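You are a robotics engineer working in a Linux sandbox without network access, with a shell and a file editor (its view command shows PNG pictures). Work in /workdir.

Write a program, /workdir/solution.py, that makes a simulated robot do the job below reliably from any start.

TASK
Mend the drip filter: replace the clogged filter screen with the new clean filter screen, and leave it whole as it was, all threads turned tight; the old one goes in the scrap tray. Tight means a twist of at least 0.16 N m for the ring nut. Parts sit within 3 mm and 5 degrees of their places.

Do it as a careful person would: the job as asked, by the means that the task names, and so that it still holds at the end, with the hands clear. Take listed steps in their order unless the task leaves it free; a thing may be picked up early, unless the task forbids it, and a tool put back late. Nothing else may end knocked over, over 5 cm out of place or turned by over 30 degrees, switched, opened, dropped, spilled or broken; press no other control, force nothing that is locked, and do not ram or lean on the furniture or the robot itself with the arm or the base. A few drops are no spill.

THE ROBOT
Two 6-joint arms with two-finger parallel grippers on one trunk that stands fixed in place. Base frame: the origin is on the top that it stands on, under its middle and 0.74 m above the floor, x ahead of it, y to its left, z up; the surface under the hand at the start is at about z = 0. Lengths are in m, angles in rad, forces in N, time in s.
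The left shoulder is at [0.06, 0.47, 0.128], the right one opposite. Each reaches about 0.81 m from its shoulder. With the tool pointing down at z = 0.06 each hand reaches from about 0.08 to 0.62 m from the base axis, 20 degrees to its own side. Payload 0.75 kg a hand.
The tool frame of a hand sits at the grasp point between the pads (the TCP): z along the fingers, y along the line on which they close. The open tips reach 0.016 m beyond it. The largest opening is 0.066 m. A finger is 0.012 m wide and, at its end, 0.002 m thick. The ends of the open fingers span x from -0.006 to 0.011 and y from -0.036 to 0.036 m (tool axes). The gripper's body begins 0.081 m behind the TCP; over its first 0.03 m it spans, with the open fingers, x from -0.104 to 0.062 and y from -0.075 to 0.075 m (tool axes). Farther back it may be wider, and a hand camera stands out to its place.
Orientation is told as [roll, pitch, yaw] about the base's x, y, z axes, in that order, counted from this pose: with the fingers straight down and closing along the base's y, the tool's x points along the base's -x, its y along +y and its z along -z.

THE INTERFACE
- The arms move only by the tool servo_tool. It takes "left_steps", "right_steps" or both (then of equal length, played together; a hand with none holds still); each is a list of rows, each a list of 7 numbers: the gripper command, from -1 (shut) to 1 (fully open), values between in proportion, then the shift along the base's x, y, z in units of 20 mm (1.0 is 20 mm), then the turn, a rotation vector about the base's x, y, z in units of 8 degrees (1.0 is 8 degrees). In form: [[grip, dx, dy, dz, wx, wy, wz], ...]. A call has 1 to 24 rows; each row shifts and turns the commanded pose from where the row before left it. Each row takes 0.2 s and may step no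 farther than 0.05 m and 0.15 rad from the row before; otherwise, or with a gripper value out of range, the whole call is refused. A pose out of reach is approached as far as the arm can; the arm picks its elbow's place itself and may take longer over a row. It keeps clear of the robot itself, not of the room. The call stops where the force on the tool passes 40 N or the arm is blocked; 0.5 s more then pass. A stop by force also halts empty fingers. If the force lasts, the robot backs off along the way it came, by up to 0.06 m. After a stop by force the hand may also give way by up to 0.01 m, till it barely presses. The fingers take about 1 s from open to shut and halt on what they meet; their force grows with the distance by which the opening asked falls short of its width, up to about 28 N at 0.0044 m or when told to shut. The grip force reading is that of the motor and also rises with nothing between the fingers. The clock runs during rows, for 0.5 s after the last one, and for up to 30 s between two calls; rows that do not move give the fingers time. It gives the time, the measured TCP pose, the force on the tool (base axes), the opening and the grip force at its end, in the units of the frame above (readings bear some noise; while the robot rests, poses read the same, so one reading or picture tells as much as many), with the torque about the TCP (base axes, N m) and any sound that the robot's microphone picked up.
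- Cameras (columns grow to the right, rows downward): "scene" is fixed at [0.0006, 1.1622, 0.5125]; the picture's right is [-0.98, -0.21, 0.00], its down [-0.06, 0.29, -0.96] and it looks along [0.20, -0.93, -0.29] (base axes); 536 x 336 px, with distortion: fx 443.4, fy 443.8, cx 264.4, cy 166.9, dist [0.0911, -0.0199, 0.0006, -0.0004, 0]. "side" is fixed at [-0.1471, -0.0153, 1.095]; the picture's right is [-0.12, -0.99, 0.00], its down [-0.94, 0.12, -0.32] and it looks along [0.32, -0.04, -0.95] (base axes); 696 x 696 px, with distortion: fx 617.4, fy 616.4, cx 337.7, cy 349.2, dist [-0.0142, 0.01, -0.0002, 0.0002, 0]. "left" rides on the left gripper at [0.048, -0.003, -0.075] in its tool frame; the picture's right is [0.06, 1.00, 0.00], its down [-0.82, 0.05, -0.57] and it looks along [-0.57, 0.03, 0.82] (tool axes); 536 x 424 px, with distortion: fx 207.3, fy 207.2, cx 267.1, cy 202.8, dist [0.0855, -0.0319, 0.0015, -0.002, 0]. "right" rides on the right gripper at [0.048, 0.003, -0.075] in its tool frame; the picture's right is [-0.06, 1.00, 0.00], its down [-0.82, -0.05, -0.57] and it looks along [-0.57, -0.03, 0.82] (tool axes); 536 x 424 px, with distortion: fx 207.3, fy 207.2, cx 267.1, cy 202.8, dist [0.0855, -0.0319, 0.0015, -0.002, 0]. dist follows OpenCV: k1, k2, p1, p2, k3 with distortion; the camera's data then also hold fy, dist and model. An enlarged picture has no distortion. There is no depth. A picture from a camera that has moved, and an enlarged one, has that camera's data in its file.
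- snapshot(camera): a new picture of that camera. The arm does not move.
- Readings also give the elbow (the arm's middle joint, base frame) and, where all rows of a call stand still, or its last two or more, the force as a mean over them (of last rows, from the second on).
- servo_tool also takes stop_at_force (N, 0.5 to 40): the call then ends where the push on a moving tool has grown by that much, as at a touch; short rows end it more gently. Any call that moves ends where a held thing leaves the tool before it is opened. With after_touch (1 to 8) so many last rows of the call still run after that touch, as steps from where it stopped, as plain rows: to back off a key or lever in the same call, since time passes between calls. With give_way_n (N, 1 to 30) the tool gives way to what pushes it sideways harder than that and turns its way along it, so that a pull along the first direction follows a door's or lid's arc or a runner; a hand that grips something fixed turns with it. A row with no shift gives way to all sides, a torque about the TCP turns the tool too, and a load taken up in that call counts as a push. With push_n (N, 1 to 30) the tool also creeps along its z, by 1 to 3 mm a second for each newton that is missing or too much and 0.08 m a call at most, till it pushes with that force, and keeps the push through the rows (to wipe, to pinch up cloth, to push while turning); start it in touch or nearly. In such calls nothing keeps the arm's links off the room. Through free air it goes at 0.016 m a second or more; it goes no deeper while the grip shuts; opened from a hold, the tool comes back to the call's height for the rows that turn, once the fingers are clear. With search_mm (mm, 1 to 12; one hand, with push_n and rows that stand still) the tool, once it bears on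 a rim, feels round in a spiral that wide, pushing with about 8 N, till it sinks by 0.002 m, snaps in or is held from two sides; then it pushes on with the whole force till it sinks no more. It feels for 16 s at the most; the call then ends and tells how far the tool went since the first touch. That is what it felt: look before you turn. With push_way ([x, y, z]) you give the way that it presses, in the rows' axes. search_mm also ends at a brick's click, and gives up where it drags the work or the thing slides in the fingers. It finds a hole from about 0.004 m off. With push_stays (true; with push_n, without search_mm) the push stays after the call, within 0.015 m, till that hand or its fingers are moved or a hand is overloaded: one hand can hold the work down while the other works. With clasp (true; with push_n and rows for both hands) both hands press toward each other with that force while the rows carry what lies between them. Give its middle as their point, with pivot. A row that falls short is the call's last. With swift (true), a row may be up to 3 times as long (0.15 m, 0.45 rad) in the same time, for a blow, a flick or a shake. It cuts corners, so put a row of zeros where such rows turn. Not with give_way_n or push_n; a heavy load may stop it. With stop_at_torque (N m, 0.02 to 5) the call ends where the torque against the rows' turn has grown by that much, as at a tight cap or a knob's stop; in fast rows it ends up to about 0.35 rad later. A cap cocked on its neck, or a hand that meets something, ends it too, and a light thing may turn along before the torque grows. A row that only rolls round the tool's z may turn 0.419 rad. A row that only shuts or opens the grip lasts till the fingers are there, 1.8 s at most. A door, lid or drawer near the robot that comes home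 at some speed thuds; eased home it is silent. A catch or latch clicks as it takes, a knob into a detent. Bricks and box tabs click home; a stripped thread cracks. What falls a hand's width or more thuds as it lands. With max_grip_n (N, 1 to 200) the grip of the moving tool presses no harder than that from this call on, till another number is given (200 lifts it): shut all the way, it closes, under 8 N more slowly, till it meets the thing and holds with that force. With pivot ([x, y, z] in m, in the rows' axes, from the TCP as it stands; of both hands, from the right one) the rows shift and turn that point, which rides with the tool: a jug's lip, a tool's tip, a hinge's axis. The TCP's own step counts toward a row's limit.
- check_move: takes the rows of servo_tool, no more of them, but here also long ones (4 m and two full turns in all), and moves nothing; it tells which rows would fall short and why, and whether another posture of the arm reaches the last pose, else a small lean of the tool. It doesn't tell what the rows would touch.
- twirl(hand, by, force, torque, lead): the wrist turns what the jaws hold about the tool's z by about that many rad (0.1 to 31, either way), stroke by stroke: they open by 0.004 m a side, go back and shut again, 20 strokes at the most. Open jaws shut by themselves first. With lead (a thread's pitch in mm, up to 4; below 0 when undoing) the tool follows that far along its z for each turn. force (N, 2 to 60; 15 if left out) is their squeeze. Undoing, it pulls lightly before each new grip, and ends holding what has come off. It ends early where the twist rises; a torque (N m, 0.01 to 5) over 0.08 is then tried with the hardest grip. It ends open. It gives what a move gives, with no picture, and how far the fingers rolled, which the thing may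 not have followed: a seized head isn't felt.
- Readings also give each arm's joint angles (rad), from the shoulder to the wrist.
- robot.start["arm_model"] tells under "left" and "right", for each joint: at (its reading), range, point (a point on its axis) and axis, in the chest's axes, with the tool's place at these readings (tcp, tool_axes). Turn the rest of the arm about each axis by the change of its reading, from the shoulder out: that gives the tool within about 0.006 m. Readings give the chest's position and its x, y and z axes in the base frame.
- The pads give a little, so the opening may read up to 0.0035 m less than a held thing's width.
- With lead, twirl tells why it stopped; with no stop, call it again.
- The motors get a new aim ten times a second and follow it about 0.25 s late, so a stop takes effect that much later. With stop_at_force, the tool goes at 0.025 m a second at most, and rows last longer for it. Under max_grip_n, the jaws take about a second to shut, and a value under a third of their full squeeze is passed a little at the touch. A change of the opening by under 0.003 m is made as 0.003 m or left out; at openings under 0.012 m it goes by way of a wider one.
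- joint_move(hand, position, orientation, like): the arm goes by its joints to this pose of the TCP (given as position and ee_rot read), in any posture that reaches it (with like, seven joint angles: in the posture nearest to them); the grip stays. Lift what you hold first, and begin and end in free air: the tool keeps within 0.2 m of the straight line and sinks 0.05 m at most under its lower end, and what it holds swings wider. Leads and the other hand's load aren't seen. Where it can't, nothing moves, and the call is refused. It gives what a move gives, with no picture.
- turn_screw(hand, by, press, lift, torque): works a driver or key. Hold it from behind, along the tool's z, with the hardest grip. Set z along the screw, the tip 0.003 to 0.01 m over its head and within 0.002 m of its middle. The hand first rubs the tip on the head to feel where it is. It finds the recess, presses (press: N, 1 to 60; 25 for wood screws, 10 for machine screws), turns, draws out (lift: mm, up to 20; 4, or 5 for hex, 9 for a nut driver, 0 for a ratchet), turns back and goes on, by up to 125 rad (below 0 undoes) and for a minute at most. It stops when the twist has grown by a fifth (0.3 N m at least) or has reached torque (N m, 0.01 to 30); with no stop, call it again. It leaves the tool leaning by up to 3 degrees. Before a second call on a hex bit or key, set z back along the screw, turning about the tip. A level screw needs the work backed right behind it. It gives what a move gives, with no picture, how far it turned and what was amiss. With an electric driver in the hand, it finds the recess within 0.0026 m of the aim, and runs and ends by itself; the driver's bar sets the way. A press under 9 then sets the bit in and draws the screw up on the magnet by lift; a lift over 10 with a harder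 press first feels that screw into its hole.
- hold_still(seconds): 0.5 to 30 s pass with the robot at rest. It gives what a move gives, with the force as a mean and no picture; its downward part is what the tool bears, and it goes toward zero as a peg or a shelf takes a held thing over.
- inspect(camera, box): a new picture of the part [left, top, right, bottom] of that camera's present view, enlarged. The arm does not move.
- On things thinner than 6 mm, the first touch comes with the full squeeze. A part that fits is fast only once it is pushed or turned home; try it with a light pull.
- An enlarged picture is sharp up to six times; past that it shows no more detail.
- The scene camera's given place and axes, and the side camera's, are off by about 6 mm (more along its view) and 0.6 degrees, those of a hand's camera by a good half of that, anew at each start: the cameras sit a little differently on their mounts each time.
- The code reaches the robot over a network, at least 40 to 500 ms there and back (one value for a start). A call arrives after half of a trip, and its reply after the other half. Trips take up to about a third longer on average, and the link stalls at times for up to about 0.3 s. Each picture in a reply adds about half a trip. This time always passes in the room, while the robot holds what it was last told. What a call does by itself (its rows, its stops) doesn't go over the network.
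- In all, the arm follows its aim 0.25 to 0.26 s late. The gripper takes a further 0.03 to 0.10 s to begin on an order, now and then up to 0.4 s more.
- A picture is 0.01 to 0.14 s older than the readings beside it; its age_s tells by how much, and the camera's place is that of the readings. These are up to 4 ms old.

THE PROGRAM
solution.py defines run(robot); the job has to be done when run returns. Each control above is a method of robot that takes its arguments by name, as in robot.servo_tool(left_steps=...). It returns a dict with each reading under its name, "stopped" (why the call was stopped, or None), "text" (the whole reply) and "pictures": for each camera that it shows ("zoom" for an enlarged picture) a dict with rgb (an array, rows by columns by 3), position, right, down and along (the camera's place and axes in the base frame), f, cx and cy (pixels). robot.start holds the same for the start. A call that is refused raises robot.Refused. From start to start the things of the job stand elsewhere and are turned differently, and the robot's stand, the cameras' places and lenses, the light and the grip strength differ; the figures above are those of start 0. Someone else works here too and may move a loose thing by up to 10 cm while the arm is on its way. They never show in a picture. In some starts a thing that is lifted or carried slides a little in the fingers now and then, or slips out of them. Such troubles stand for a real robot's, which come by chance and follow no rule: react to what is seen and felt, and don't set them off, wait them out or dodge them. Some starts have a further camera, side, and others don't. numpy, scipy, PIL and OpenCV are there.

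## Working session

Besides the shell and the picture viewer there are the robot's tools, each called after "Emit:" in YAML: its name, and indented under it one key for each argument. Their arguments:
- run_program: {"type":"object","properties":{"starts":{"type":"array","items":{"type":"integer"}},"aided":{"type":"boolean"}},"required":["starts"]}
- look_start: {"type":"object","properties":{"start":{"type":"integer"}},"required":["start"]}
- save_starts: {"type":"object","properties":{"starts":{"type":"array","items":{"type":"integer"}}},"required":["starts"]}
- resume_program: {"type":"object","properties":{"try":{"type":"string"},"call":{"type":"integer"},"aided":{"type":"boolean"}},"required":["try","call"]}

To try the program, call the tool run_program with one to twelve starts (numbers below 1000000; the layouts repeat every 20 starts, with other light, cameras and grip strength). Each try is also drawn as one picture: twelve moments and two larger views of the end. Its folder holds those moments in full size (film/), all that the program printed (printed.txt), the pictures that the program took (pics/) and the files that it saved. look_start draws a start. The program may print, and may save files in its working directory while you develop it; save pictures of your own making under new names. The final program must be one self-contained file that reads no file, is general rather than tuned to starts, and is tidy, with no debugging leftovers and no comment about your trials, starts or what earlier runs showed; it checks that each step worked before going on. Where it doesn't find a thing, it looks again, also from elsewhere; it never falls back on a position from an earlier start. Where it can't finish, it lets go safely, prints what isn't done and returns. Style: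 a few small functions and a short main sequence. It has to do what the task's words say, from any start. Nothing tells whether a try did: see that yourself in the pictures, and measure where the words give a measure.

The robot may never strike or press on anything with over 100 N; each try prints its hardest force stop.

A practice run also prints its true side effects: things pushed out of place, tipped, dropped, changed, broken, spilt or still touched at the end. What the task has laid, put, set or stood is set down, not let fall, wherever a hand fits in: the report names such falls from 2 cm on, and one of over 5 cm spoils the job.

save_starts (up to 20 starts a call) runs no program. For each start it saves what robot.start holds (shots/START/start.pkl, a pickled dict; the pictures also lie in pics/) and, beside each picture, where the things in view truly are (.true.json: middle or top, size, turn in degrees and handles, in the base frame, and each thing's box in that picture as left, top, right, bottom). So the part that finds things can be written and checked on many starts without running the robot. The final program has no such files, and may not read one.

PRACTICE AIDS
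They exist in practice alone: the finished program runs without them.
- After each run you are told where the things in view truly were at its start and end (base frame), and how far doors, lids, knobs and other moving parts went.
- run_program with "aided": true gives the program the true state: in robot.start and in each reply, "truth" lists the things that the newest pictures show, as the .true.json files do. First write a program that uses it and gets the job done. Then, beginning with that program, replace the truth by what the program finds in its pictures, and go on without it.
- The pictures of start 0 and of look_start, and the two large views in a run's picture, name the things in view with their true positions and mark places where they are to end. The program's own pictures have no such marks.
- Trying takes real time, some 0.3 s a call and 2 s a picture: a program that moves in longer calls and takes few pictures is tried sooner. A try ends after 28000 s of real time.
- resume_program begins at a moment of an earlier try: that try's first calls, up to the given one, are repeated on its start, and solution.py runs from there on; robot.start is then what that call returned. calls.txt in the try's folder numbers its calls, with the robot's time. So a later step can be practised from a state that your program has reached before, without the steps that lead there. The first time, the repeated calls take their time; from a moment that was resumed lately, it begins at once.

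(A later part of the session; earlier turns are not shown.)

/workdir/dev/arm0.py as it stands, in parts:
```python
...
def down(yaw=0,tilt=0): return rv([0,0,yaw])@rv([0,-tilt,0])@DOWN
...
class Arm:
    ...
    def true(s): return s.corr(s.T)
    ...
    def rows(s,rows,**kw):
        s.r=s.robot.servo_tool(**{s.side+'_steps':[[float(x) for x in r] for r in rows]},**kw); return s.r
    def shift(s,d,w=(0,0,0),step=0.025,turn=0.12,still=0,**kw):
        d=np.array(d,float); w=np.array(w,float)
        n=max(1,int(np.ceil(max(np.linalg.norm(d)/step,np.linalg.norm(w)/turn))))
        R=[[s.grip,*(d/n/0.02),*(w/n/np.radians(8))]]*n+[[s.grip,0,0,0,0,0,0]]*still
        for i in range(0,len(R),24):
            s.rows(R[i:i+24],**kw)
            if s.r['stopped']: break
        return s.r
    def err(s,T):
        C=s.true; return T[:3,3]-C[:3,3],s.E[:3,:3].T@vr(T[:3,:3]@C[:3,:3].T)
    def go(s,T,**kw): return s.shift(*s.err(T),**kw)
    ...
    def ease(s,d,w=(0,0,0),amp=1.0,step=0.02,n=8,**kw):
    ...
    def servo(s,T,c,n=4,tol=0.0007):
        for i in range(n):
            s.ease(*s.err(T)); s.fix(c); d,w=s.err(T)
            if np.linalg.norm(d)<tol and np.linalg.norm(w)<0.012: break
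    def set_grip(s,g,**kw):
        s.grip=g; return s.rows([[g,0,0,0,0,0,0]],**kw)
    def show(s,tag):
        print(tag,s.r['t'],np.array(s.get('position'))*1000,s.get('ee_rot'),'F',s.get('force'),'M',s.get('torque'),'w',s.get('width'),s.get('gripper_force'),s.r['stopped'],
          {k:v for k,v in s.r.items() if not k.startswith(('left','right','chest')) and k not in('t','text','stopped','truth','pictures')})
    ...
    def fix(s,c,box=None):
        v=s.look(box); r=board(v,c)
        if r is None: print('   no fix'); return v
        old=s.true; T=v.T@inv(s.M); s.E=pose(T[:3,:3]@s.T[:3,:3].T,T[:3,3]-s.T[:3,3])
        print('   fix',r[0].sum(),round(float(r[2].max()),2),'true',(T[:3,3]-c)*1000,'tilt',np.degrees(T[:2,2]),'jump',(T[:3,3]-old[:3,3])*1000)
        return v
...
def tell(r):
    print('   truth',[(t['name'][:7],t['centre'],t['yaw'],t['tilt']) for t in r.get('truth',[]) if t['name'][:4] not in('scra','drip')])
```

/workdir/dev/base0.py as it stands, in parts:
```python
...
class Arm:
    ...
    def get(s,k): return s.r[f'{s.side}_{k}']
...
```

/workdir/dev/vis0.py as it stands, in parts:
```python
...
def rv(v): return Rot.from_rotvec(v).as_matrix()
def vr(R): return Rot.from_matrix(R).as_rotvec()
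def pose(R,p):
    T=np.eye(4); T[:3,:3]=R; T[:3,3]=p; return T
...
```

```bash
cd /workdir && cat dev/kin0.py dev/arm0.py; cat exp.py; cat mont.py; ls; ls dev runs; nproc; free -g
```

```text
class Kin:
    def __init__(s,m,chest=(0,0,0.128)):
        J=[0,1,3,4,5,6]; s.at=np.array(m['at'])[J]; s.range=np.array(m['range'])[J]
        s.point=np.array(m['point'])[J]+chest; s.axis=np.array(m['axis'])[J]; s.axis/=np.linalg.norm(s.axis,axis=1)[:,None]
        s.T0=pose(Rot.from_matrix(np.array(m['tool_axes']).T).as_matrix(),np.array(m['tcp'])+chest)
    def fk(s,q):
        G=np.eye(4); A=[];P=[]
        for a,p,d in zip(s.axis,s.point,q-s.at):
            A.append(G[:3,:3]@a); P.append(G[:3,:3]@p+G[:3,3]); R=rv(a*d); G=G@pose(R,p-R@p)
        T=G@s.T0; A=np.array(A)
        return T,np.c_[np.cross(A,T[:3,3]-P),A].T
    def ik(s,T,q):
        for _ in range(40):
            C,J=s.fk(q); e=np.r_[T[:3,3]-C[:3,3],vr(T[:3,:3]@C[:3,:3].T)]
            if abs(e).max()<1e-6: break
            d=np.linalg.solve(J.T@J+1e-5*np.eye(6),J.T@e); q=q+d*min(1,0.4/abs(d).max())
        return q
import pickle
np.set_printoptions(suppress=True,precision=2,linewidth=200)
DOWN=np.diag([-1.,1,-1])
def down(yaw=0,tilt=0): return rv([0,0,yaw])@rv([0,-tilt,0])@DOWN
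def fingers(v,sg):
    v.T=MN(sg); P,N=finger_edges()
    a=np.arange(-0.010,0.0101,0.001); D=np.stack(np.meshgrid(a,a,a),-1).reshape(-1,3)
    d=dark(v.rgb); sc=np.clip(v.sample(P+D[:,None]-N*0.001,d)-v.sample(P+D[:,None]+N*0.001,d),-.2,.5).mean(1)
    t=D[sc.argmax()]
    for it in range(2):
        u,s=edges(v,P+t,N,dark,0.002)
        e=v.px(P+t+np.cross(N,[0,1,0])*1e-3)-v.px(P+t); nn=e[:,::-1]*[1,-1]; nn/=np.linalg.norm(nn,axis=1)[:,None]
        t=least_squares(lambda t:((v.px(P+t)-u)*nn).sum(1)*(s>0.02),t,loss='soft_l1',f_scale=.3,x_scale=1e-3).x
    return pose(np.eye(3),-t)@MN(sg)
class Arm:
    def __init__(s,robot,side):
        s.robot=robot; s.side=side; s.sg=1 if side=='left' else -1; s.r=robot.start; s.grip=1 if s.r[side+'_width']>0.064 else -1; s.E=np.eye(4); s.M=MN(s.sg); s.kin=Kin(pickle.load(open('/workdir/shots/0/start.pkl','rb'))['arm_model'][side])
    def get(s,k): return s.r[f'{s.side}_{k}']
    @property
    def T(s): return pose(Rot.from_euler('xyz',s.get('ee_rot')).as_matrix()@DOWN,s.get('position'))
    @property
    def true(s): return s.corr(s.T)
    def corr(s,T): return pose(s.E[:3,:3]@T[:3,:3],T[:3,3]+s.E[:3,3])
    def rows(s,rows,**kw):
        s.r=s.robot.servo_tool(**{s.side+'_steps':[[float(x) for x in r] for r in rows]},**kw); return s.r
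    def shift(s,d,w=(0,0,0),step=0.025,turn=0.12,still=0,**kw):
        d=np.array(d,float); w=np.array(w,float)
        n=max(1,int(np.ceil(max(np.linalg.norm(d)/step,np.linalg.norm(w)/turn))))
        R=[[s.grip,*(d/n/0.02),*(w/n/np.radians(8))]]*n+[[s.grip,0,0,0,0,0,0]]*still
        for i in range(0,len(R),24):
            s.rows(R[i:i+24],**kw)
            if s.r['stopped']: break
        return s.r
    def err(s,T):
        C=s.true; return T[:3,3]-C[:3,3],s.E[:3,:3].T@vr(T[:3,:3]@C[:3,:3].T)
    def go(s,T,**kw): return s.shift(*s.err(T),**kw)
    def settle(s,T,tol=0.0007,n=8):
        log=[]
        for i in range(n):
            d,w=s.err(T); log.append((round(float(np.linalg.norm(d)*1000),1),round(float(np.degrees(np.linalg.norm(w))),1)))
            if np.linalg.norm(d)<tol and np.linalg.norm(w)<tol*12: break
            s.shift(d,w,still=1)
        print('   settle',log)
    def ease(s,d,w=(0,0,0),amp=1.0,step=0.02,n=8,**kw):
        d=np.array(d,float); w=np.array(w,float); m=max(1,int(np.ceil(max(np.linalg.norm(d)/step,np.linalg.norm(w)/0.08))))
        J=s.kin.fk(np.array(s.get('joint angles'))[[0,1,3,4,5,6]])[1]; A=J@(amp*np.array([0.008,0.018,0.016,0.012,-0.012,0.008]))
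        env=np.r_[np.ones(m),np.linspace(1,0.3,n-1),0,0]*(-1.)**np.arange(m+n+1)
        P=np.minimum(np.arange(1,m+n+2)/m,1)[:,None]*np.r_[d,w]+env[:,None]*A
        D=np.diff(np.r_[np.zeros((1,6)),P],axis=0)/np.r_[[0.02]*3,[np.radians(8)]*3]
        R=[[s.grip,*x] for x in D]
        for i in range(0,len(R),24):
            s.rows(R[i:i+24],**kw)
            if s.r['stopped']: break
    def servo(s,T,c,n=4,tol=0.0007):
        for i in range(n):
            s.ease(*s.err(T)); s.fix(c); d,w=s.err(T)
            if np.linalg.norm(d)<tol and np.linalg.norm(w)<0.012: break
    def set_grip(s,g,**kw):
        s.grip=g; return s.rows([[g,0,0,0,0,0,0]],**kw)
    def show(s,tag):
        print(tag,s.r['t'],np.array(s.get('position'))*1000,s.get('ee_rot'),'F',s.get('force'),'M',s.get('torque'),'w',s.get('width'),s.get('gripper_force'),s.r['stopped'],
          {k:v for k,v in s.r.items() if not k.startswith(('left','right','chest')) and k not in('t','text','stopped','truth','pictures')})
    def look(s,box=None):
        r=s.robot.inspect(camera=s.side,box=box) if box else s.robot.snapshot(camera=s.side); s.tr=r
        v=View(r['pictures']['zoom' if box else s.side]); v.T=s.corr(v.read@inv(MN(s.sg)))@s.M; v.read=v.T.copy(); return v
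    def fix(s,c,box=None):
        v=s.look(box); r=board(v,c)
        if r is None: print('   no fix'); return v
        old=s.true; T=v.T@inv(s.M); s.E=pose(T[:3,:3]@s.T[:3,:3].T,T[:3,3]-s.T[:3,3])
        print('   fix',r[0].sum(),round(float(r[2].max()),2),'true',(T[:3,3]-c)*1000,'tilt',np.degrees(T[:2,2]),'jump',(T[:3,3]-old[:3,3])*1000)
        return v
def truth(r,name):
    for t in r.get('truth',[]):
        if t['name']==name and 'centre' in t: return t
def tell(r):
    print('   truth',[(t['name'][:7],t['centre'],t['yaw'],t['tilt']) for t in r.get('truth',[]) if t['name'][:4] not in('scra','drip')])
def run(robot):
    c=np.array(truth(robot.start,'ring nut')['centre']); c[2]=0
    side='left' if c[1]>=0 else 'right'
    a=Arm(robot,side); o=Arm(robot,'right' if side=='left' else 'left'); o.go(pose(down(),[0.28,o.sg*0.4,0.32]))
    rng=np.random.default_rng(0); yaw=-0.3*a.sg
    a.go(pose(down(yaw,0.1),c+[0,0,0.205]))
    def play(P):
        D=np.diff(np.r_[np.zeros((1,6)),P],axis=0)/np.r_[[0.02]*3,[np.radians(8)]*3]
        R=[[1,*x] for x in D]
        for i in range(0,len(R),24): a.rows(R[i:i+24])
    def J(): return a.kin.fk(np.array(a.get('joint angles'))[[0,1,3,4,5,6]])[1]
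    def shake(d,amp,n,lo,rep=1):
        env=np.repeat(np.linspace(1,lo,n)*(-1.)**np.arange(n),rep); play(d+np.r_[env,0,0][:,None]*(J()@amp))
    def approach(d):
        A=np.r_[0,0,0.018,0,0,0]+J()@[0.012,0,0,0.02,0,0]; play(d+np.r_[0.5,1,1,0.8,0.6,0.4,0.2,0,0,0][:,None]*A)
    B=np.array([0.008,0.018,0.016,0.012,-0.012,0.008])
    M={'old':lambda d:shake(d,B,8,0.3),'long':lambda d:shake(d,B*1.5,20,0.2),'big':lambda d:shake(d,B*2.2,20,0.15),
       'slow':lambda d:shake(d,B*1.1,11,0.25,2),'alt':lambda d:shake(d,B*1.5*[1,1,-1,1,0.3,1],20,0.2),'approach':approach}
    for name,f in M.items():
        cur=np.zeros(6); out=[]; dn=[]
        for k in range(7):
            t=np.r_[rng.uniform(-0.003,0.003,3),np.zeros(3)] if k<6 else np.zeros(6); f(t-cur); cur=t
            T=a.T; out.append(T[:3,3]+0.05*T[:3,2]-cur[:3])
        out=np.array(out)*1000
        print(name.ljust(9),'mean',out.mean(0)-c*1000,'std',out.std(0,ddof=1),a.r['t'])
import cv2,numpy as np,sys
def mont(ims,n):
    h=max(i.shape[0] for i in ims); w=max(i.shape[1] for i in ims)
    rows=[]
    for r in range(0,len(ims),n):
        row=[cv2.copyMakeBorder(i,0,h-i.shape[0],0,w-i.shape[1],0) for i in ims[r:r+n]]
        while len(row)<n: row.append(np.zeros((h,w,3),np.uint8))
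        rows.append(np.hstack(row))
    return np.vstack(rows)
if __name__=='__main__':
    n=int(sys.argv[1]); s=float(sys.argv[2])
    ims=[cv2.imread(f) for f in sys.argv[3:]]
    ims=[cv2.resize(i,None,fx=s,fy=s,interpolation=cv2.INTER_AREA if s<1 else cv2.INTER_CUBIC) for i in ims]
    cv2.imwrite('/workdir/v/m.png',mont(ims,n))
dev
exp.py
mont.py
pics
runs
shots
solution.py
start0
v
dev:
arm0.py
base0.py
kin0.py
t1.py
t2.py
t3.py
t4.py
t5.py
vis0.py

runs:
002_start11
003_start0
004_start10
004_start5
004_start9
005_start0
006_start0
007_start0
008_start0
009_start0
010_start0
011_start0
012_start0
012_start13
012_start9
2
               total        used        free      shared  buff/cache   available
Mem:               3           0           3           0           0           3
Swap:              0           0           0
```

View /workdir/start0/pics/000_scene.png

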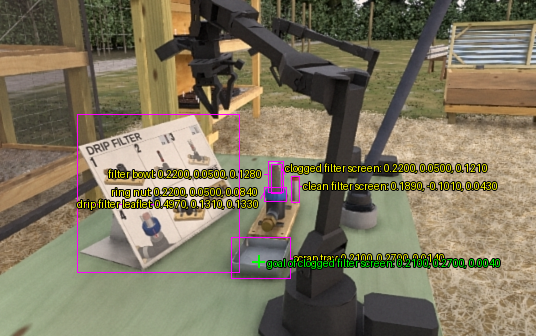

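View /workdir/start0/pics/000_side.png

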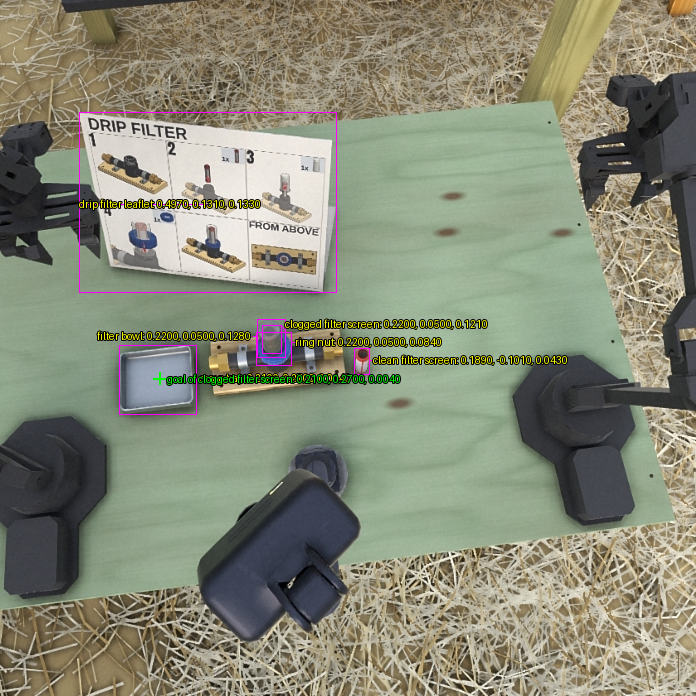

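```bash
cd /workdir && ls shots/0 shots/0/pics; cat shots/0/pics/*side*.true.json; python3 -c "
import pickle,json,glob,numpy as np
for s in range(20):
    st=pickle.load(open(f'shots/{s}/start.pkl','rb'))
    d={}
    for f in glob.glob(f'shots/{s}/pics/*.true.json'):
        j=json.load(open(f))
        for t in (j if isinstance(j,list) else j.get('things',j.get('truth',[]))):
            d[t['name']]=t
    g=lambda k:[np.round(v.get('centre',v.get('top')),3).tolist()[:2] for n,v in d.items() if k in n]
    print(s,'F',g('ring nut'),'S',g('clean'),'T',g('tray'),'L',g('leaf'),np.round(st['left_position'],2),np.round(st['right_position'],2),np.round(st['pictures']['scene']['position'],2))
"; cat dev/base0.py | head -50
```

```text
shots/0:
pics
start.pkl

shots/0/pics:
000_left.json
000_left.png
000_left.true.json
000_right.json
000_right.png
000_right.true.json
000_scene.json
000_scene.png
000_scene.true.json
000_side.json
000_side.png
000_side.true.json
{"time_s": 0.0, "things": [{"name": "clean filter screen", "centre": [0.189, -0.101, 0.043], "size": [0.024, 0.024, 0.085], "yaw": 174.0, "tilt": 0, "foot_top_z": [0.0, 0.085], "box": [354, 348, 369, 374]}, {"name": "filter bowl", "centre": [0.22, 0.05, 0.128], "size": [0.047, 0.047, 0.084], "yaw": -90.0, "tilt": 0, "foot_top_z": [0.086, 0.17], "box": [257, 319, 285, 357]}, {"name": "ring nut", "centre": [0.22, 0.05, 0.084], "size": [0.059, 0.059, 0.02], "yaw": -90.0, "tilt": 0, "foot_top_z": [0.074, 0.094], "box": [256, 332, 291, 365]}, {"name": "clogged filter screen", "centre": [0.22, 0.05, 0.121], "size": [0.024, 0.024, 0.085], "yaw": -90.0, "tilt": 0, "foot_top_z": [0.078, 0.163], "box": [262, 325, 281, 353]}, {"name": "scrap tray", "top": [0.21, 0.27, 0.004], "size": [0.124, 0.104], "yaw": -90.0}, {"name": "scrap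 tray", "centre": [0.21, 0.27, 0.014], "size": [0.13, 0.11, 0.028], "yaw": -90.0, "tilt": 0, "foot_top_z": [0.0, 0.028], "box": [119, 345, 196, 414]}, {"name": "drip filter leaflet", "centre": [0.497, 0.131, 0.133], "size": [0.42, 0.193, 0.265], "yaw": -105.0, "tilt": 0, "foot_top_z": [0.0, 0.265], "box": [79, 112, 336, 292]}]}0 F [[0.22, 0.05]] S [[0.189, -0.101]] T [[0.21, 0.27]] L [[0.497, 0.131]] [0.3  0.29 0.35] [ 0.3  -0.47  0.32] [0.   1.16 0.51]
1 F [[0.32, 0.0]] S [[0.429, -0.016]] T [[0.31, 0.22]] L [] [0.3  0.19 0.34] [ 0.27 -0.1   0.32] [-0.22 -0.43  0.41]
2 F [[0.17, 0.0]] S [[0.034, -0.098]] T [[0.16, 0.22]] L [[0.466, -0.039]] [0.29 0.21 0.32] [ 0.28 -0.08  0.32] [-0.7   0.92  0.49]
3 F [[0.22, 0.05]] S [[0.3, 0.027]] T [[0.21, 0.27]] L [[0.479, 0.178]] [0.27 0.22 0.32] [ 0.3  -0.47  0.33] [-0.48 -0.7   0.49]
4 F [[0.32, -0.05]] S [[0.185, -0.094]] T [[0.31, 0.17]] L [[0.577, 0.025]] [0.28 0.08 0.32] [ 0.27 -0.11  0.32] [-0.41 -0.43  0.46]
5 F [[0.17, 0.05]] S [[0.081, -0.059]] T [[0.16, 0.27]] L [] [0.28 0.31 0.36] [ 0.3  -0.47  0.33] [-0.28  0.72  0.44]
6 F [[0.27, 0.1]] S [[0.215, -0.085]] T [[0.26, 0.32]] L [[0.59, 0.113]] [0.27 0.23 0.32] [ 0.3  -0.47  0.33] [-0.34  0.6   0.6 ]
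7 F [[0.22, 0.05]] S [[0.082, -0.19]] T [[0.21, 0.27]] L [[0.417, 0.069]] [0.29 0.21 0.32] [ 0.3  -0.47  0.33] [-0.37 -0.78  0.57]
8 F [[0.32, -0.05]] S [[0.105, -0.25]] T [[0.31, 0.17]] L [[0.624, 0.05]] [0.3  0.47 0.32] [ 0.31 -0.17  0.32] [-0.55  0.67  0.37]
9 F [[0.17, 0.0]] S [[0.098, -0.05]] T [[0.16, 0.22]] L [[0.472, 0.056]] [0.29 0.2  0.32] [ 0.28 -0.08  0.32] [-0.38 -0.51  0.41]
10 F [[0.17, 0.05]] S [[0.043, -0.081]] T [[0.16, 0.27]] L [] [0.3  0.29 0.35] [ 0.3  -0.47  0.33] [-0.43 -0.77  0.39]
11 F [[0.27, 0.0]] S [[0.283, -0.247]] T [[0.26, 0.22]] L [[0.527, 0.056]] [0.26 0.12 0.32] [ 0.26 -0.12  0.32] [-0.31 -0.5   0.54]
12 F [[0.17, -0.05]] S [[0.242, -0.006]] T [[0.16, 0.17]] L [[0.386, -0.11]] [0.27 0.1  0.32] [ 0.26 -0.13  0.32] [-0.14 -0.75  0.44]
13 F [[0.27, -0.05]] S [[0.356, -0.13]] T [[0.26, 0.17]] L [[0.571, 0.001]] [0.27 0.1  0.32] [ 0.3  -0.18  0.32] [0.17 0.77 0.44]
14 F [[0.22, 0.0]] S [[0.036, -0.083]] T [[0.21, 0.22]] L [[0.496, -0.068]] [0.29 0.2  0.35] [ 0.3  -0.47  0.33] [ 0.02 -0.91  0.59]
15 F [[0.27, 0.0]] S [[0.147, 0.061]] T [[0.26, 0.22]] L [[0.519, -0.034]] [0.25 0.14 0.32] [ 0.28 -0.08  0.32] [-0.39 -0.44  0.53]
16 F [[0.32, -0.1]] S [[0.327, -0.243]] T [[0.31, 0.12]] L [] [0.3  0.47 0.32] [ 0.27 -0.23  0.32] [-0.26 -0.44  0.58]
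17 F [[0.27, 0.0]] S [[0.093, -0.205]] T [[0.26, 0.22]] L [[0.489, 0.012]] [0.31 0.17 0.32] [ 0.27 -0.1   0.32] [-0.43 -0.56  0.4 ]
18 F [[0.32, 0.1]] S [[0.344, -0.057]] T [[0.31, 0.32]] L [[0.519, -0.031]] [0.28 0.22 0.32] [ 0.3  -0.47  0.32] [-0.3   0.64  0.55]
19 F [[0.32, 0.0]] S [[0.388, -0.079]] T [[0.31, 0.22]] L [[0.57, -0.112]] [0.27 0.11 0.32] [ 0.27 -0.11  0.32] [-0.21 -0.62  0.45]
import numpy as np, pickle, cv2
from scipy.spatial.transform import Rotation as Rot
DOWN=np.diag([-1.,1,-1])
def rv(v): return Rot.from_rotvec(v).as_matrix()
def vr(R): return Rot.from_matrix(R).as_rotvec()
def pose(R,p):
    T=np.eye(4); T[:3,:3]=R; T[:3,3]=p; return T
def down(yaw=0,tilt=0): return rv([0,0,yaw])@rv([0,-tilt,0])@DOWN
class Arm:
    def __init__(s,robot,side):
        s.robot=robot; s.side=side; s.r=robot.start; s.grip=s.r[side+'_width']/0.033-1; s.grip=min(1,s.grip+0.01)
    def get(s,k): return s.r[f'{s.side}_{k}']
    @property
    def T(s): return pose(Rot.from_euler('xyz',s.get('ee_rot')).as_matrix()@DOWN,s.get('position'))
    def rows(s,rows,**kw):
        s.r=s.robot.servo_tool(**{s.side+'_steps':[[float(x) for x in r] for r in rows]},**kw); return s.r
    def shift(s,d,w=(0,0,0),step=0.025,turn=0.12,**kw):
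        d=np.array(d,float); w=np.array(w,float)
        n=max(1,int(np.ceil(max(np.linalg.norm(d)/step,np.linalg.norm(w)/turn))))
        row=[s.grip,*(d/n/0.02),*(w/n/np.radians(8))]
        while n>0:
            s.rows([row]*min(n,24),**kw); n-=24
            if s.r['stopped']: break
        return s.r
    def go(s,T,**kw):
        C=s.T; return s.shift(T[:3,3]-C[:3,3],vr(T[:3,:3]@C[:3,:3].T),**kw)
    def set_grip(s,g,**kw):
        s.grip=g; return s.rows([[g,0,0,0,0,0,0]],**kw)
    def show(s,tag):
        print(tag,s.r['t'],s.get('position'),s.get('ee_rot'),'F',s.get('force'),'M',s.get('torque'),'w',s.get('width'),s.get('gripper_force'),s.r['stopped'])
def truth(r,name):
    for t in r.get('truth',[]):
        if t['name']==name and 'centre' in t: return t
```

```bash
cd /workdir && tail -30 runs/009_start0/printed.txt; sed -n 185,215p runs/009_start0/calls.txt | cut -c1-200; tail -40 runs/007_start0/printed.txt | cut -c1-260; ls runs/007_start0 runs/009_start0
```

```text
[ 51.18  -1.25 -76.36]
   fix 8 0.17 true [ -2.81  -2.78 201.4 ] tilt [0.52 5.82] jump [-1.01  1.12 -2.3 ]
0.2
   fix 8 0.14 true [  4.9   -0.21 194.5 ] tilt [-0.21  0.55] jump [ 0.01 -0.13  1.2 ]
   fix 8 0.18 true [  4.64  -1.1  200.7 ] tilt [ 0.16 -0.12] jump [-0.16  0.11 -0.1 ]
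   fix 8 0.2 true [  3.42  -0.26 200.63] tilt [ 0.22 -0.23] jump [-0.42 -0.26  0.43]
   fix 8 0.11 true [  4.29   1.31 202.77] tilt [-0.03 -0.02] jump [ 0.07 -0.13 -0.15]
0.165
   fix 8 0.18 true [  4.2    0.73 164.68] tilt [-0.07  0.06] jump [ 0.3  -0.18 -0.39]
   fix 8 0.18 true [  3.56   0.36 165.41] tilt [-0.09  0.12] jump [0.06 0.03 0.03]
0.155
   fix 8 0.17 true [  4.18  -0.77 155.65] tilt [ 0.2  -0.28] jump [-0.28  0.37  0.14]
   fix 8 0.18 true [  3.93   0.41 154.53] tilt [-0.21  0.14] jump [ 0.25 -0.51  0.08]
grip 242.0 [231.1  49.2 152.8] [0.064, -0.082, -0.044] F [2.0, -4.3, 1.4] M [0.33, 0.0, -0.01] w 0.0382 28.0 None {}
   fix 8 0.17 true [  3.79  -0.27 154.54] tilt [-0.15 -0.02] jump [-0.14  0.12 -0.19]
lift 245.1 [231.6  48.1 162.5] [0.064, -0.085, -0.042] F [1.7, -8.6, 3.7] M [0.34, 0.05, -0.01] w 0.0382 27.8 None {}
   fix 8 0.17 true [  4.32  -1.28 164.42] tilt [0.01 0.02] jump [0.03 0.09 0.18]
   truth [('clean f', [0.189, -0.101, 0.043], 174.0, 0), ('filter ', [0.22, 0.049, 0.138], 158.0, 0), ('ring nu', [0.22, 0.05, 0.094], -29.0, 0), ('clogged', [0.22, 0.05, 0.121], -90.0, 0)]
lift 248.4 [232.   47.4 191.3] [0.068, -0.083, -0.038] F [1.4, -5.5, 1.3] M [-0.08, -0.11, -0.03] w 0.0382 28.6 None {}
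   fix 8 0.22 true [  4.43  -1.53 193.3 ] tilt [0.08 0.17] jump [-0.28  0.46  0.08]
   truth [('clean f', [0.189, -0.101, 0.043], 174.0, 0), ('filter ', [0.221, 0.049, 0.167], 157.0, 0), ('ring nu', [0.222, 0.048, 0.123], -29.0, 0), ('clogged', [0.22, 0.05, 0.121], -90.0, 0)]
lift 251.9 [231.5  48.1 250.8] [0.059, -0.089, -0.04] F [-0.8, 1.1, 1.6] M [0.24, 0.03, 0.03] w 0.0382 28.5 None {}
   fix 8 0.4 true [  5.27   0.18 252.88] tilt [ 0.23 -0.49] jump [1.33 1.01 0.07]
   truth [('clean f', [0.189, -0.101, 0.043], 174.0, 0), ('filter ', [0.221, 0.049, 0.226], 156.0, 1), ('ring nu', [0.222, 0.049, 0.182], -30.0, 1), ('clogged', [0.22, 0.05, 0.121], -90.0, 0)]
185 227.8 s snapshot
186 230.8 s servo_tool
187 231.2 s snapshot
188 234.1 s servo_tool
189 234.3 s snapshot
190 237.1 s servo_tool
191 237.3 s snapshot
192 240.2 s servo_tool
193 240.4 s snapshot
194 242.0 s servo_tool
195 242.2 s snapshot
196 245.1 s servo_tool
197 245.3 s snapshot
198 248.4 s servo_tool
199 248.6 s snapshot
200 251.9 s servo_tool
201 252.1 s snapshot
202 252.4 s inspect
203 252.7 s inspect
turned 139.1 [230.1  49.  101.7] [0.089, -0.129, 0.145] F [-0.4, 7.7, -0.2] M [-0.39, -0.06, -0.1] w 0.0572 27.8 None {}
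   fix 4 0.09 true [  1.4   -1.06 103.05] tilt [2.53 3.5 ] jump [-2.25 -1.33 -1.27]
   truth [('clean f', [0.189, -0.101, 0.043], 174.0, 0), ('filter ', [0.22, 0.05, 0.128], 157.0, 0), ('ring nu', [0.22, 0.05, 0.092], 158.0, 0), ('clogged', [0.22, 0.05, 0.121], -90.0, 0)]
pulled 140.8 [230.1  48.9 101.7] [0.089, -0.129, 0.147] F [-1.6, 12.4, -6.4] M [-1.06, -0.39, -0.16] w 0.0572 28.4 None {}
   fix 4 0.08 true [  1.41  -1.06 103.06] tilt [2.5  3.56] jump [0.   0.09 0.01]
   truth [('clean f', [0.189, -0.101, 0.043], 174.0, 0), ('filter ', [0.22, 0.05, 0.128], 157.0, 0), ('ring nu', [0.22, 0.05, 0.092], 159.0, 0), ('clogged', [0.22, 0.05, 0.121], -90.0, 0)]
back 146.7 [223.6  45.4  94.7] [-0.068, 0.129, -2.964] F [0.8, -5.9, -2.4] M [-0.26, -0.15, -0.06] w 0.0659 0.0 None {}
   settle [(9.2, 3.7), (2.5, 0.1), (2.1, 0.0), (2.1, 0.3)]
   fix 4 0.07 true [  1.11   2.47 104.29] tilt [-2.61 -1.34] jump [2.   1.14 1.23]
   settle [(3.7, 2.9), (5.5, 0.9), (6.5, 0.9)]
grip 156.3 [225.4  48.7 101.5] [-0.054, 0.126, -2.957] F [-3.0, 6.2, 2.4] M [-0.13, -0.05, -0.09] w 0.0572 27.5 None {}
turned 159.4 [228.9  49.3 102.4] [0.085, -0.122, 0.15] F [-0.5, 6.8, 0.8] M [-0.12, -0.01, 0.01] w 0.0572 28.0 None {}
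   fix 4 0.05 true [  0.39  -0.99 103.71] tilt [2.1  3.21] jump [-1.82 -1.47 -1.27]
   truth [('clean f', [0.189, -0.101, 0.043], 174.0, 0), ('filter ', [0.22, 0.051, 0.128], 157.0, 0), ('ring nu', [0.22, 0.05, 0.094], -24.0, 2), ('clogged', [0.22, 0.05, 0.121], -90.0, 0)]
pulled 161.1 [228.8  49.2 103.5] [0.089, -0.122, 0.152] F [-3.2, 9.9, -2.7] M [-0.25, -0.1, -0.04] w 0.0572 27.5 None {}
   fix 4 0.08 true [  0.57  -0.7  104.79] tilt [1.98 3.37] jump [ 0.28  0.39 -0.02]
   truth [('clean f', [0.189, -0.101, 0.043], 174.0, 0), ('filter ', [0.22, 0.051, 0.128], 157.0, 0), ('ring nu', [0.22, 0.05, 0.095], -24.0, 2), ('clogged', [0.22, 0.05, 0.121], -90.0, 0)]
back 167.1 [226.9  46.6  96.3] [-0.065, 0.127, -2.951] F [3.8, -12.2, 1.0] M [0.26, 0.01, 0.0] w 0.0659 0.0 None {}
   settle [(7.1, 3.3), (2.7, 0.4), (0.7, 0.0), (0.6, 0.0)]
   fix 4 0.1 true [  0.98   0.96 104.82] tilt [-2.57 -1.68] jump [1.91 1.06 1.42]
   settle [(2.4, 3.1), (3.1, 0.3), (3.4, 0.3)]
grip 175.7 [226.4  48.3 105.2] [-0.052, 0.129, -2.958] F [-3.0, 12.8, -0.1] M [-0.23, -0.02, -0.01] w 0.0572 27.9 None {}
turned 178.8 [228.4  48.  107.1] [0.1, -0.127, 0.14] F [-2.5, 8.5, 1.8] M [0.21, 0.09, 0.01] w 0.0572 28.2 None {}
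   fix 5 0.38 true [  1.49  -0.63 108.24] tilt [0.96 3.25] jump [-0.59  0.22 -1.58]
   truth [('clean f', [0.189, -0.101, 0.043], 174.0, 0), ('filter ', [0.219, 0.05, 0.128], 158.0, 0), ('ring nu', [0.22, 0.05, 0.095], 154.0, 5), ('clogged', [0.22, 0.05, 0.121], -90.0, 0)]
pulled 180.4 [227.9  48.  107.4] [0.1, -0.125, 0.14] F [-3.0, 7.4, -2.9] M [-0.19, -0.19, -0.08] w 0.0572 28.1 None {}
   fix 5 0.36 true [  0.89  -0.87 108.38] tilt [0.9  3.34] jump [-0.1  -0.24 -0.16]
   truth [('clean f', [0.189, -0.101, 0.043], 174.0, 0), ('filter ', [0.219, 0.05, 0.128], 158.0, 0), ('ring nu', [0.219, 0.049, 0.095], 154.0, 5), ('clogged', [0.22, 0.05, 0.121], -90.0, 0)]
back 186.3 [224.6  44.3  98.3] [-0.061, 0.129, -2.962] F [4.1, -16.4, 0.0] M [0.22, 0.03, -0.01] w 0.0659 0.0 None {}
   settle [(6.6, 2.1), (0.8, 0.1), (0.9, 0.1), (0.9, 0.2)]
   fix 4 0.03 true [ -0.54   1.95 105.9 ] tilt [-1.64 -0.79] jump [0.57 0.31 1.22]
   settle [(2.9, 1.9), (5.6, 0.8), (3.1, 0.4)]
grip 195.9 [225.4  47.9 103. ] [-0.052, 0.131, -2.956] F [-1.6, 2.5, 5.5] M [0.06, 0.06, 0.01] w 0.0576 28.2 None {}
turned 199.0 [229.4  48.9 104.6] [0.079, -0.133, 0.145] F [-1.5, 10.2, 0.8] M [-0.34, -0.12, -0.1] w 0.0576 27.7 None {}
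   fix 4 0.06 true [  0.63  -1.14 105.86] tilt [2.84 2.98] jump [-2.33 -1.48 -0.93]
   truth [('clean f', [0.189, -0.101, 0.043], 174.0, 0), ('filter ', [0.22, 0.05, 0.128], 158.0, 0), ('ring nu', [0.219, 0.05, 0.095], -27.0, 4), ('clogged', [0.22, 0.05, 0.121], -90.0, 0)]
pulled 200.7 [229.5  48.9 104.8] [0.081, -0.133, 0.147] F [-0.8, 9.2, -2.1] M [-0.33, -0.21, -0.11] w 0.0576 27.5 None {}
   fix 4 0.08 true [  0.64  -1.1  106.1 ] tilt [2.76 3.07] jump [-0.08  0.04  0.03]
   truth [('clean f', [0.189, -0.101, 0.043], 174.0, 0), ('filter ', [0.22, 0.05, 0.128], 158.0, 0), ('ring nu', [0.219, 0.05, 0.095], -27.0, 4), ('clogged', [0.22, 0.05, 0.121], -90.0, 0)]
back 206.6 [224.3  47.2  95.4] [-0.067, 0.129, -2.959] F [2.3, -8.4, -1.0] M [0.08, -0.08, -0.02] w 0.0659 0.0 None {}
runs/007_start0:
calls.txt
film
film.png
pics
printed.txt
solution.py

runs/009_start0:
calls.txt
film
film.png
pics
printed.txt
solution.py
```

```bash
cd /workdir && cat > exp.py <<'EOF'
def run(robot):
    c=np.array([0.22,0.05,0]); a=Arm(robot,'left'); a.M[:3,3]=[0.05118,-0.00125,-0.07636]; a.E=pose(rv([-0.064,0.085,0.04]),[-0.006,0,0.003]); a.grip=-1
    a.fix(c)
    for z in (0.25,0.21,0.175):
        a.servo(pose(down(),c+[0.004,0,z]),c,n=2,tol=0.001); a.show('z'); tell(a.r)
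    for z in (0.16,0.152,0.147):
        a.ease(*a.err(pose(down(),c+[0.004,0,z]))); a.fix(c); a.show('z'); tell(a.r)
    a.set_grip(1); a.show('open'); tell(a.r)
    E={}
    for yaw in (-2.9,0.2):
        for k in range(2):
            a.go(pose(down(yaw/2-0.7),c+[0,0,0.15])) if k==0 else None
            a.go(pose(down(yaw),c+[0,0,0.15])) if k==0 else None
            a.servo(pose(down(yaw),c+[0,0,0.14]),c,n=1)
        E[yaw]=a.E.copy()
    z=0.104
    for k in range(9):
        a.E=E[0.2]; T0=pose(down(0.2),c+[0,0,z])@pose(np.eye(3),[-0.001,0,0])
        a.ease(*a.err(T0)); a.ease(*a.err(T0)); a.show('pre')
        a.set_grip(-1); a.show('grip'); tell(a.r)
        T=a.T; a.E=E[-2.9]; T1=pose(down(-2.9),c+[0,0,z-0.0015])@pose(np.eye(3),[-0.001,0,0])
        R1=a.E[:3,:3].T@T1[:3,:3]; p1=T1[:3,3]-a.E[:3,3]
        n=16; rows=[]; Rp=T[:3,:3]
        dR=vr(R1@(T[:3,:3]@rv([0,0,3.1])).T)
        for i in range(1,n+1):
            R=rv(dR*i/n)@T[:3,:3]@rv([0,0,3.1*i/n]); rows.append([-1,*((p1-T[:3,3])/n/0.02),*(vr(R@Rp.T)/np.radians(8))]); Rp=R
        rows2=[]
        for r in rows: rows2+= [[-1,*(np.array(r[1:])/1.5)]]
        rows2=[[-1,*x] for x in np.repeat(np.array(rows)[:,1:],3,0).reshape(24,2,6).mean(1)*2/3]
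        a.rows(rows2,stop_at_torque=0.3); a.show('turned'); tell(a.r)
        if a.r['stopped']:
            print(a.r['text']); break
        a.set_grip(1); z=max(z-0.0015,0.096)
        a.shift([0,0,0],-a.T[:3,2]*3.1,turn=0.3)
EOF
cat dev/vis0.py dev/kin0.py dev/arm0.py exp.py > solution.py
```

```text
(no output)
```

Emit:
resume_program:
  try: "009_start0"
  call: 200
  aided: true

```text
start 0: the program ran to its end; ended at 420 s after 72 calls; force stops 0; side effects: filter nut is still touched; filter bowl is still touched; picture: runs/013_start0/film.png
truly, at the start (base frame, m): clean filter screen middle [0.189, -0.101, 0.043], turned 174.0 degrees; filter bowl middle [0.22, 0.05, 0.128], turned -90.0 degrees; ring nut middle [0.22, 0.05, 0.084], turned -90.0 degrees; clogged filter screen middle [0.22, 0.05, 0.121], turned -90.0 degrees; scrap tray top [0.21, 0.27, 0.004], turned -90.0 degrees; scrap tray middle [0.21, 0.27, 0.014], turned -90.0 degrees; drip filter leaflet middle [0.497, 0.131, 0.133], turned -105.0 degrees
truly, at the end (base frame, m): clean filter screen middle [0.189, -0.101, 0.043], turned 174.0 degrees; filter bowl middle [0.22, 0.051, 0.128], turned 88.0 degrees; ring nut middle [0.22, 0.05, 0.084], turned -55.0 degrees; clogged filter screen middle [0.22, 0.05, 0.121], turned -90.0 degrees; scrap tray top [0.21, 0.27, 0.004], turned -90.0 degrees; scrap tray middle [0.21, 0.27, 0.014], turned -90.0 degrees; drip filter leaflet middle [0.497, 0.131, 0.133], turned -105.0 degrees
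04, -0.105, 0.161] F [4.1, -8.2, 3.5] M [0.26, 0.03, -0.01] w 0.0659 0.1 None {}
grip 398.1 [228.6  49.8  95. ] [0.045, -0.103, 0.162] F [1.1, -2.6, 2.3] M [0.22, 0.08, -0.01] w 0.0572 28.3 None {}
   truth [('clean f', [0.189, -0.101, 0.043], 174.0, 0), ('filter ', [0.219, 0.052, 0.129], 105.0, 3), ('ring nu', [0.22, 0.05, 0.086], 178.0, 0), ('clogged', [0.22, 0.05, 0.121], -90.0, 0)]
turned 404.5 [227.1  48.9  93.9] [-0.068, 0.096, -2.925] F [-0.7, 4.0, 0.3] M [-0.64, -0.18, 0.12] w 0.0572 28.3 None {}
   truth [('clean f', [0.189, -0.101, 0.043], 174.0, 0), ('filter ', [0.22, 0.05, 0.128], 80.0, 0), ('ring nu', [0.22, 0.05, 0.084], 2.0, 0), ('clogged', [0.22, 0.05, 0.121], -90.0, 0)]
pre 414.0 [230.4  49.3  93.6] [0.038, -0.105, 0.162] F [-0.1, -1.5, 4.8] M [-0.15, -0.02, -0.03] w 0.0659 0.0 None {}
grip 415.5 [230.2  50.1  93.8] [0.043, -0.105, 0.162] F [-2.3, 6.7, 1.4] M [-0.31, -0.11, -0.05] w 0.058 28.2 None {}
   truth [('clean f', [0.189, -0.101, 0.043], 174.0, 0), ('filter ', [0.22, 0.051, 0.128], 135.0, 0), ('ring nu', [0.22, 0.05, 0.085], 9.0, 0), ('clogged', [0.22, 0.05, 0.121], -90.0, 0)]
turned 420.0 [228.8  48.   93.5] [0.1, -0.007, -0.96] F [-1.3, 7.1, 0.5] M [-0.35, 0.18, -0.44] w 0.058 27.9 stopped in row 10 (left hand): the torque grew by the amount asked; the commanded pose is now the measured one {'stopped in row 10 (left hand)': 'the torque grew by the amount asked; the commanded pose is now the measured one'}
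   truth [('clean f', [0.189, -0.101, 0.043], 174.0, 0), ('filter ', [0.22, 0.051, 0.128], 88.0, 0), ('ring nu', [0.22, 0.05, 0.084], -55.0, 0), ('clogged', [0.22, 0.05, 0.121], -90.0, 0)]
t: 420.0
left_position: [0.2288, 0.048, 0.0935]
left_ee_rot: [0.1, -0.007, -0.96]
left_force: [-1.3, 7.1, 0.5]
left_torque: [-0.35, 0.18, -0.44]
left_width: 0.058
left_gripper_force: 27.9
left_joint angles: [1.232, 0.401, 0.0, 1.47, -0.101, 1.293, 0.3]
left_elbow: [0.1171, 0.3079, 0.3811]
right_position: [0.3008, -0.471, 0.3247]
right_ee_rot: [0.0, 0.018, 0.0]
right_force: [0.4, -0.4, 0.5]
right_torque: [-0.02, 0.0, 0.0]
right_width: 0.0659
right_gripper_force: 0.0
right_joint angles: [-0.003, -0.33, 0.0, 1.585, 0.0, 1.904, -0.005]
right_elbow: [0.019, -0.47, 0.431]
left joints allow a turn about the tool's z of: [3.316, -2.618]
chest position: [-0.0001, 0.0001, 0.1278]
chest axes: [[1.0, 0.0, 0.0], [0.0, 1.0, 0.0], [0.0, 0.0, 1.0]]
stopped in row 10 (left hand): the torque grew by the amount asked; the commanded pose is now the measured one
```

```bash
cd /workdir && cat runs/013_start0/printed.txt | sed -e "s/('clean f', [^)]*), //" -e "s/, ('clogged.*//" | cut -c1-170 | head -90
```

```text
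   fix 8 0.48 true [  4.93   0.06 252.9 ] tilt [ 0.31 -0.46] jump [-0.47  2.06 -1.2 ]
   fix 8 0.2 true [  4.8   -1.47 246.43] tilt [-0.42  0.66] jump [ 0.47 -0.72  0.43]
   fix 8 0.13 true [  5.42  -1.24 245.66] tilt [-0.16  0.49] jump [-0.18 -0.27 -0.07]
z 258.1 [231.6  47.7 243.5] [0.068, -0.086, -0.004] F [6.1, -17.3, 6.1] M [0.25, -0.01, 0.05] w 0.0382 28.0 None {}
   truth [('filter ', [0.221, 0.049, 0.219], 158.0, 1), ('ring nu', [0.222, 0.049, 0.175], -28.0, 1)
   fix 8 0.19 true [  2.6    3.02 211.41] tilt [ 0.16 -0.11] jump [-1.52 -0.24 -0.25]
   fix 8 0.15 true [  3.54  -1.34 214.76] tilt [ 0.12 -0.93] jump [0.84 0.13 0.25]
z 264.5 [230.4  47.7 212.6] [0.047, -0.09, -0.018] F [1.6, -5.9, 4.0] M [0.27, 0.08, 0.04] w 0.0382 28.4 None {}
   truth [('filter ', [0.219, 0.048, 0.188], 158.0, 1), ('ring nu', [0.221, 0.047, 0.144], -28.0, 1)
   fix 8 0.21 true [  2.66   0.61 173.21] tilt [-0.02  0.5 ] jump [-0.58 -0.24 -0.35]
   fix 8 0.24 true [  3.97   0.63 172.16] tilt [-0.11  0.28] jump [ 0.11 -0.39  0.15]
z 270.9 [231.3  50.3 170.2] [0.068, -0.084, -0.03] F [2.6, -6.3, -0.6] M [0.22, 0.22, 0.01] w 0.0382 28.0 None {}
   truth [('filter ', [0.22, 0.051, 0.146], 158.0, 0), ('ring nu', [0.221, 0.051, 0.102], -28.0, 0)
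   fix 8 0.2 true [  4.74   0.12 159.52] tilt [0.04 0.09] jump [0.17 0.19 0.06]
z 273.9 [231.9  49.6 157.5] [0.065, -0.087, -0.031] F [1.8, -3.5, -1.3] M [0.1, 0.17, -0.03] w 0.0382 28.1 None {}
   truth [('filter ', [0.221, 0.05, 0.133], 159.0, 1), ('ring nu', [0.22, 0.05, 0.093], -24.0, 0)
   fix 8 0.19 true [  4.34   0.03 154.8 ] tilt [-0.   -0.23] jump [-0.   -0.09 -0.31]
z 277.0 [231.5  49.6 153.1] [0.062, -0.085, -0.042] F [0.1, -0.6, 0.0] M [0.26, -0.04, 0.03] w 0.0382 28.4 None {}
   truth [('filter ', [0.22, 0.05, 0.128], 158.0, 0), ('ring nu', [0.22, 0.05, 0.093], -24.0, 0)
   fix 8 0.21 true [  4.74  -0.67 154.3 ] tilt [ 0.32 -0.84] jump [ 0.3   0.1  -0.01]
z 280.1 [231.6  48.8 152.6] [0.049, -0.091, -0.037] F [-1.1, 2.6, 3.9] M [-0.11, -0.03, 0.01] w 0.0382 28.1 None {}
   truth [('filter ', [0.22, 0.049, 0.128], 158.0, 0), ('ring nu', [0.22, 0.05, 0.093], -24.0, 0)
open 281.8 [231.8  48.7 151.8] [0.049, -0.091, -0.03] F [-1.4, 2.7, 1.7] M [-0.08, -0.07, -0.02] w 0.0659 0.1 None {}
   truth [('filter ', [0.22, 0.049, 0.128], 158.0, 0), ('ring nu', [0.22, 0.05, 0.093], -24.0, 0)
   fix 7 0.73 true [ -1.92   1.14 138.54] tilt [-0.33  0.34] jump [-2.26 -0.39  0.24]
   fix 7 0.52 true [  0.02   0.2  137.47] tilt [ 0.26 -0.25] jump [-0.57  0.26 -0.27]
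   fix 7 0.26 true [  4.89   1.94 136.08] tilt [-0.59  0.51] jump [3.18 0.14 0.11]
   fix 7 0.22 true [ -0.9    0.67 140.46] tilt [-0.06  0.21] jump [-0.09  0.32  0.09]
pre 313.0 [227.9  48.7 102.3] [0.044, -0.101, 0.154] F [1.6, -6.5, 2.5] M [0.25, -0.02, -0.04] w 0.0659 0.0 None {}
grip 314.6 [227.7  49.5 101.9] [0.045, -0.099, 0.155] F [3.8, -10.0, 7.2] M [0.77, 0.24, 0.07] w 0.0569 28.1 None {}
   truth [('filter ', [0.22, 0.049, 0.128], 158.0, 0), ('ring nu', [0.22, 0.05, 0.093], -24.0, 0)
turned 320.0 [228.   49.2 101.4] [-0.079, 0.094, -2.932] F [-3.1, 9.2, -0.1] M [-0.7, -0.38, -0.02] w 0.0572 27.9 None {}
   truth [('filter ', [0.22, 0.049, 0.128], 158.0, 0), ('ring nu', [0.22, 0.05, 0.092], 160.0, 0)
pre 329.4 [226.8  49.5 102.4] [0.046, -0.103, 0.168] F [-2.5, 5.6, -3.5] M [-0.25, -0.15, 0.0] w 0.0659 0.0 None {}
grip 330.9 [226.7  49.2 102.4] [0.043, -0.101, 0.162] F [1.7, -2.4, 0.2] M [0.49, 0.02, -0.02] w 0.0569 28.7 None {}
   truth [('filter ', [0.219, 0.05, 0.128], 158.0, 0), ('ring nu', [0.22, 0.05, 0.092], 160.0, 0)
turned 336.4 [229.   49.6 102.3] [-0.091, 0.089, -2.931] F [-2.1, 7.8, 0.3] M [-0.08, -0.05, 0.07] w 0.0572 27.8 None {}
   truth [('filter ', [0.219, 0.05, 0.128], 158.0, 0), ('ring nu', [0.22, 0.05, 0.09], -18.0, 0)
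pre 346.0 [226.5  49.5  98.5] [0.047, -0.1, 0.155] F [-0.3, -0.1, -3.1] M [-0.22, -0.15, -0.04] w 0.0659 0.1 None {}
grip 347.6 [226.3  49.1  98.6] [0.046, -0.099, 0.156] F [0.4, -3.0, 0.2] M [0.05, 0.18, 0.03] w 0.0572 28.4 None {}
   truth [('filter ', [0.22, 0.051, 0.128], 157.0, 0), ('ring nu', [0.22, 0.05, 0.09], -19.0, 0)
turned 353.1 [229.3  49.7  98.9] [-0.096, 0.091, -2.934] F [-3.0, 9.1, -3.6] M [-0.25, -0.23, 0.03] w 0.0572 27.3 None {}
   truth [('filter ', [0.22, 0.051, 0.128], 157.0, 0), ('ring nu', [0.22, 0.05, 0.089], 164.0, 0)
pre 362.7 [227.7  49.8  94.2] [0.053, -0.1, 0.153] F [1.2, -4.8, -1.5] M [0.26, -0.02, 0.04] w 0.0659 0.0 None {}
grip 364.3 [227.6  49.6  94.2] [0.051, -0.099, 0.154] F [-0.4, -0.5, -0.3] M [-0.18, 0.04, -0.03] w 0.0576 28.4 None {}
   truth [('filter ', [0.22, 0.051, 0.128], 158.0, 0), ('ring nu', [0.22, 0.05, 0.089], 164.0, 0)
turned 369.8 [228.2  49.5  94.8] [-0.1, 0.089, -2.927] F [-2.5, 8.5, -10.5] M [-0.48, -0.19, -0.01] w 0.058 27.6 None {}
   truth [('filter ', [0.22, 0.051, 0.128], 158.0, 0), ('ring nu', [0.22, 0.05, 0.087], -14.0, 0)
pre 379.3 [227.7  51.8  94. ] [0.052, -0.1, 0.159] F [2.0, -6.9, -0.3] M [0.25, 0.02, 0.06] w 0.0659 0.0 None {}
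grip 380.9 [227.3  49.5  93.7] [0.042, -0.099, 0.159] F [0.9, -4.0, -0.3] M [0.63, -0.02, 0.06] w 0.0572 28.1 None {}
   truth [('filter ', [0.22, 0.051, 0.128], 157.0, 0), ('ring nu', [0.22, 0.05, 0.087], -16.0, 0)
turned 386.8 [229.   49.9  94.4] [-0.073, 0.089, -2.923] F [-0.4, -1.6, 1.1] M [-0.46, 0.09, 0.22] w 0.0572 28.0 None {}
   truth [('filter ', [0.22, 0.048, 0.129], 105.0, 2), ('ring nu', [0.22, 0.05, 0.086], 166.0, 0)
pre 396.4 [228.5  48.9  94.7] [0.04, -0.105, 0.161] F [4.1, -8.2, 3.5] M [0.26, 0.03, -0.01] w 0.0659 0.1 None {}
grip 398.1 [228.6  49.8  95. ] [0.045, -0.103, 0.162] F [1.1, -2.6, 2.3] M [0.22, 0.08, -0.01] w 0.0572 28.3 None {}
   truth [('filter ', [0.219, 0.052, 0.129], 105.0, 3), ('ring nu', [0.22, 0.05, 0.086], 178.0, 0)
turned 404.5 [227.1  48.9  93.9] [-0.068, 0.096, -2.925] F [-0.7, 4.0, 0.3] M [-0.64, -0.18, 0.12] w 0.0572 28.3 None {}
   truth [('filter ', [0.22, 0.05, 0.128], 80.0, 0), ('ring nu', [0.22, 0.05, 0.084], 2.0, 0)
pre 414.0 [230.4  49.3  93.6] [0.038, -0.105, 0.162] F [-0.1, -1.5, 4.8] M [-0.15, -0.02, -0.03] w 0.0659 0.0 None {}
grip 415.5 [230.2  50.1  93.8] [0.043, -0.105, 0.162] F [-2.3, 6.7, 1.4] M [-0.31, -0.11, -0.05] w 0.058 28.2 None {}
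   truth [('filter ', [0.22, 0.051, 0.128], 135.0, 0), ('ring nu', [0.22, 0.05, 0.085], 9.0, 0)
turned 420.0 [228.8  48.   93.5] [0.1, -0.007, -0.96] F [-1.3, 7.1, 0.5] M [-0.35, 0.18, -0.44] w 0.058 27.9 stopped in row 10 (left hand): the torque grew by the amount 
   truth [('filter ', [0.22, 0.051, 0.128], 88.0, 0), ('ring nu', [0.22, 0.05, 0.084], -55.0, 0)
t: 420.0
left_position: [0.2288, 0.048, 0.0935]
left_ee_rot: [0.1, -0.007, -0.96]
left_force: [-1.3, 7.1, 0.5]
left_torque: [-0.35, 0.18, -0.44]
left_width: 0.058
left_gripper_force: 27.9
left_joint angles: [1.232, 0.401, 0.0, 1.47, -0.101, 1.293, 0.3]
left_elbow: [0.1171, 0.3079, 0.3811]
right_position: [0.3008, -0.471, 0.3247]
right_ee_rot: [0.0, 0.018, 0.0]
right_force: [0.4, -0.4, 0.5]
right_torque: [-0.02, 0.0, 0.0]
right_width: 0.0659
right_gripper_force: 0.0
right_joint angles: [-0.003, -0.33, 0.0, 1.585, 0.0, 1.904, -0.005]
right_elbow: [0.019, -0.47, 0.431]
left joints allow a turn about the tool's z of: [3.316, -2.618]
chest position: [-0.0001, 0.0001, 0.1278]
chest axes: [[1.0, 0.0, 0.0], [0.0, 1.0, 0.0], [0.0, 0.0, 1.0]]
stopped in row 10 (left hand): the torque grew by the amount asked; the commanded pose is now the measured one
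```

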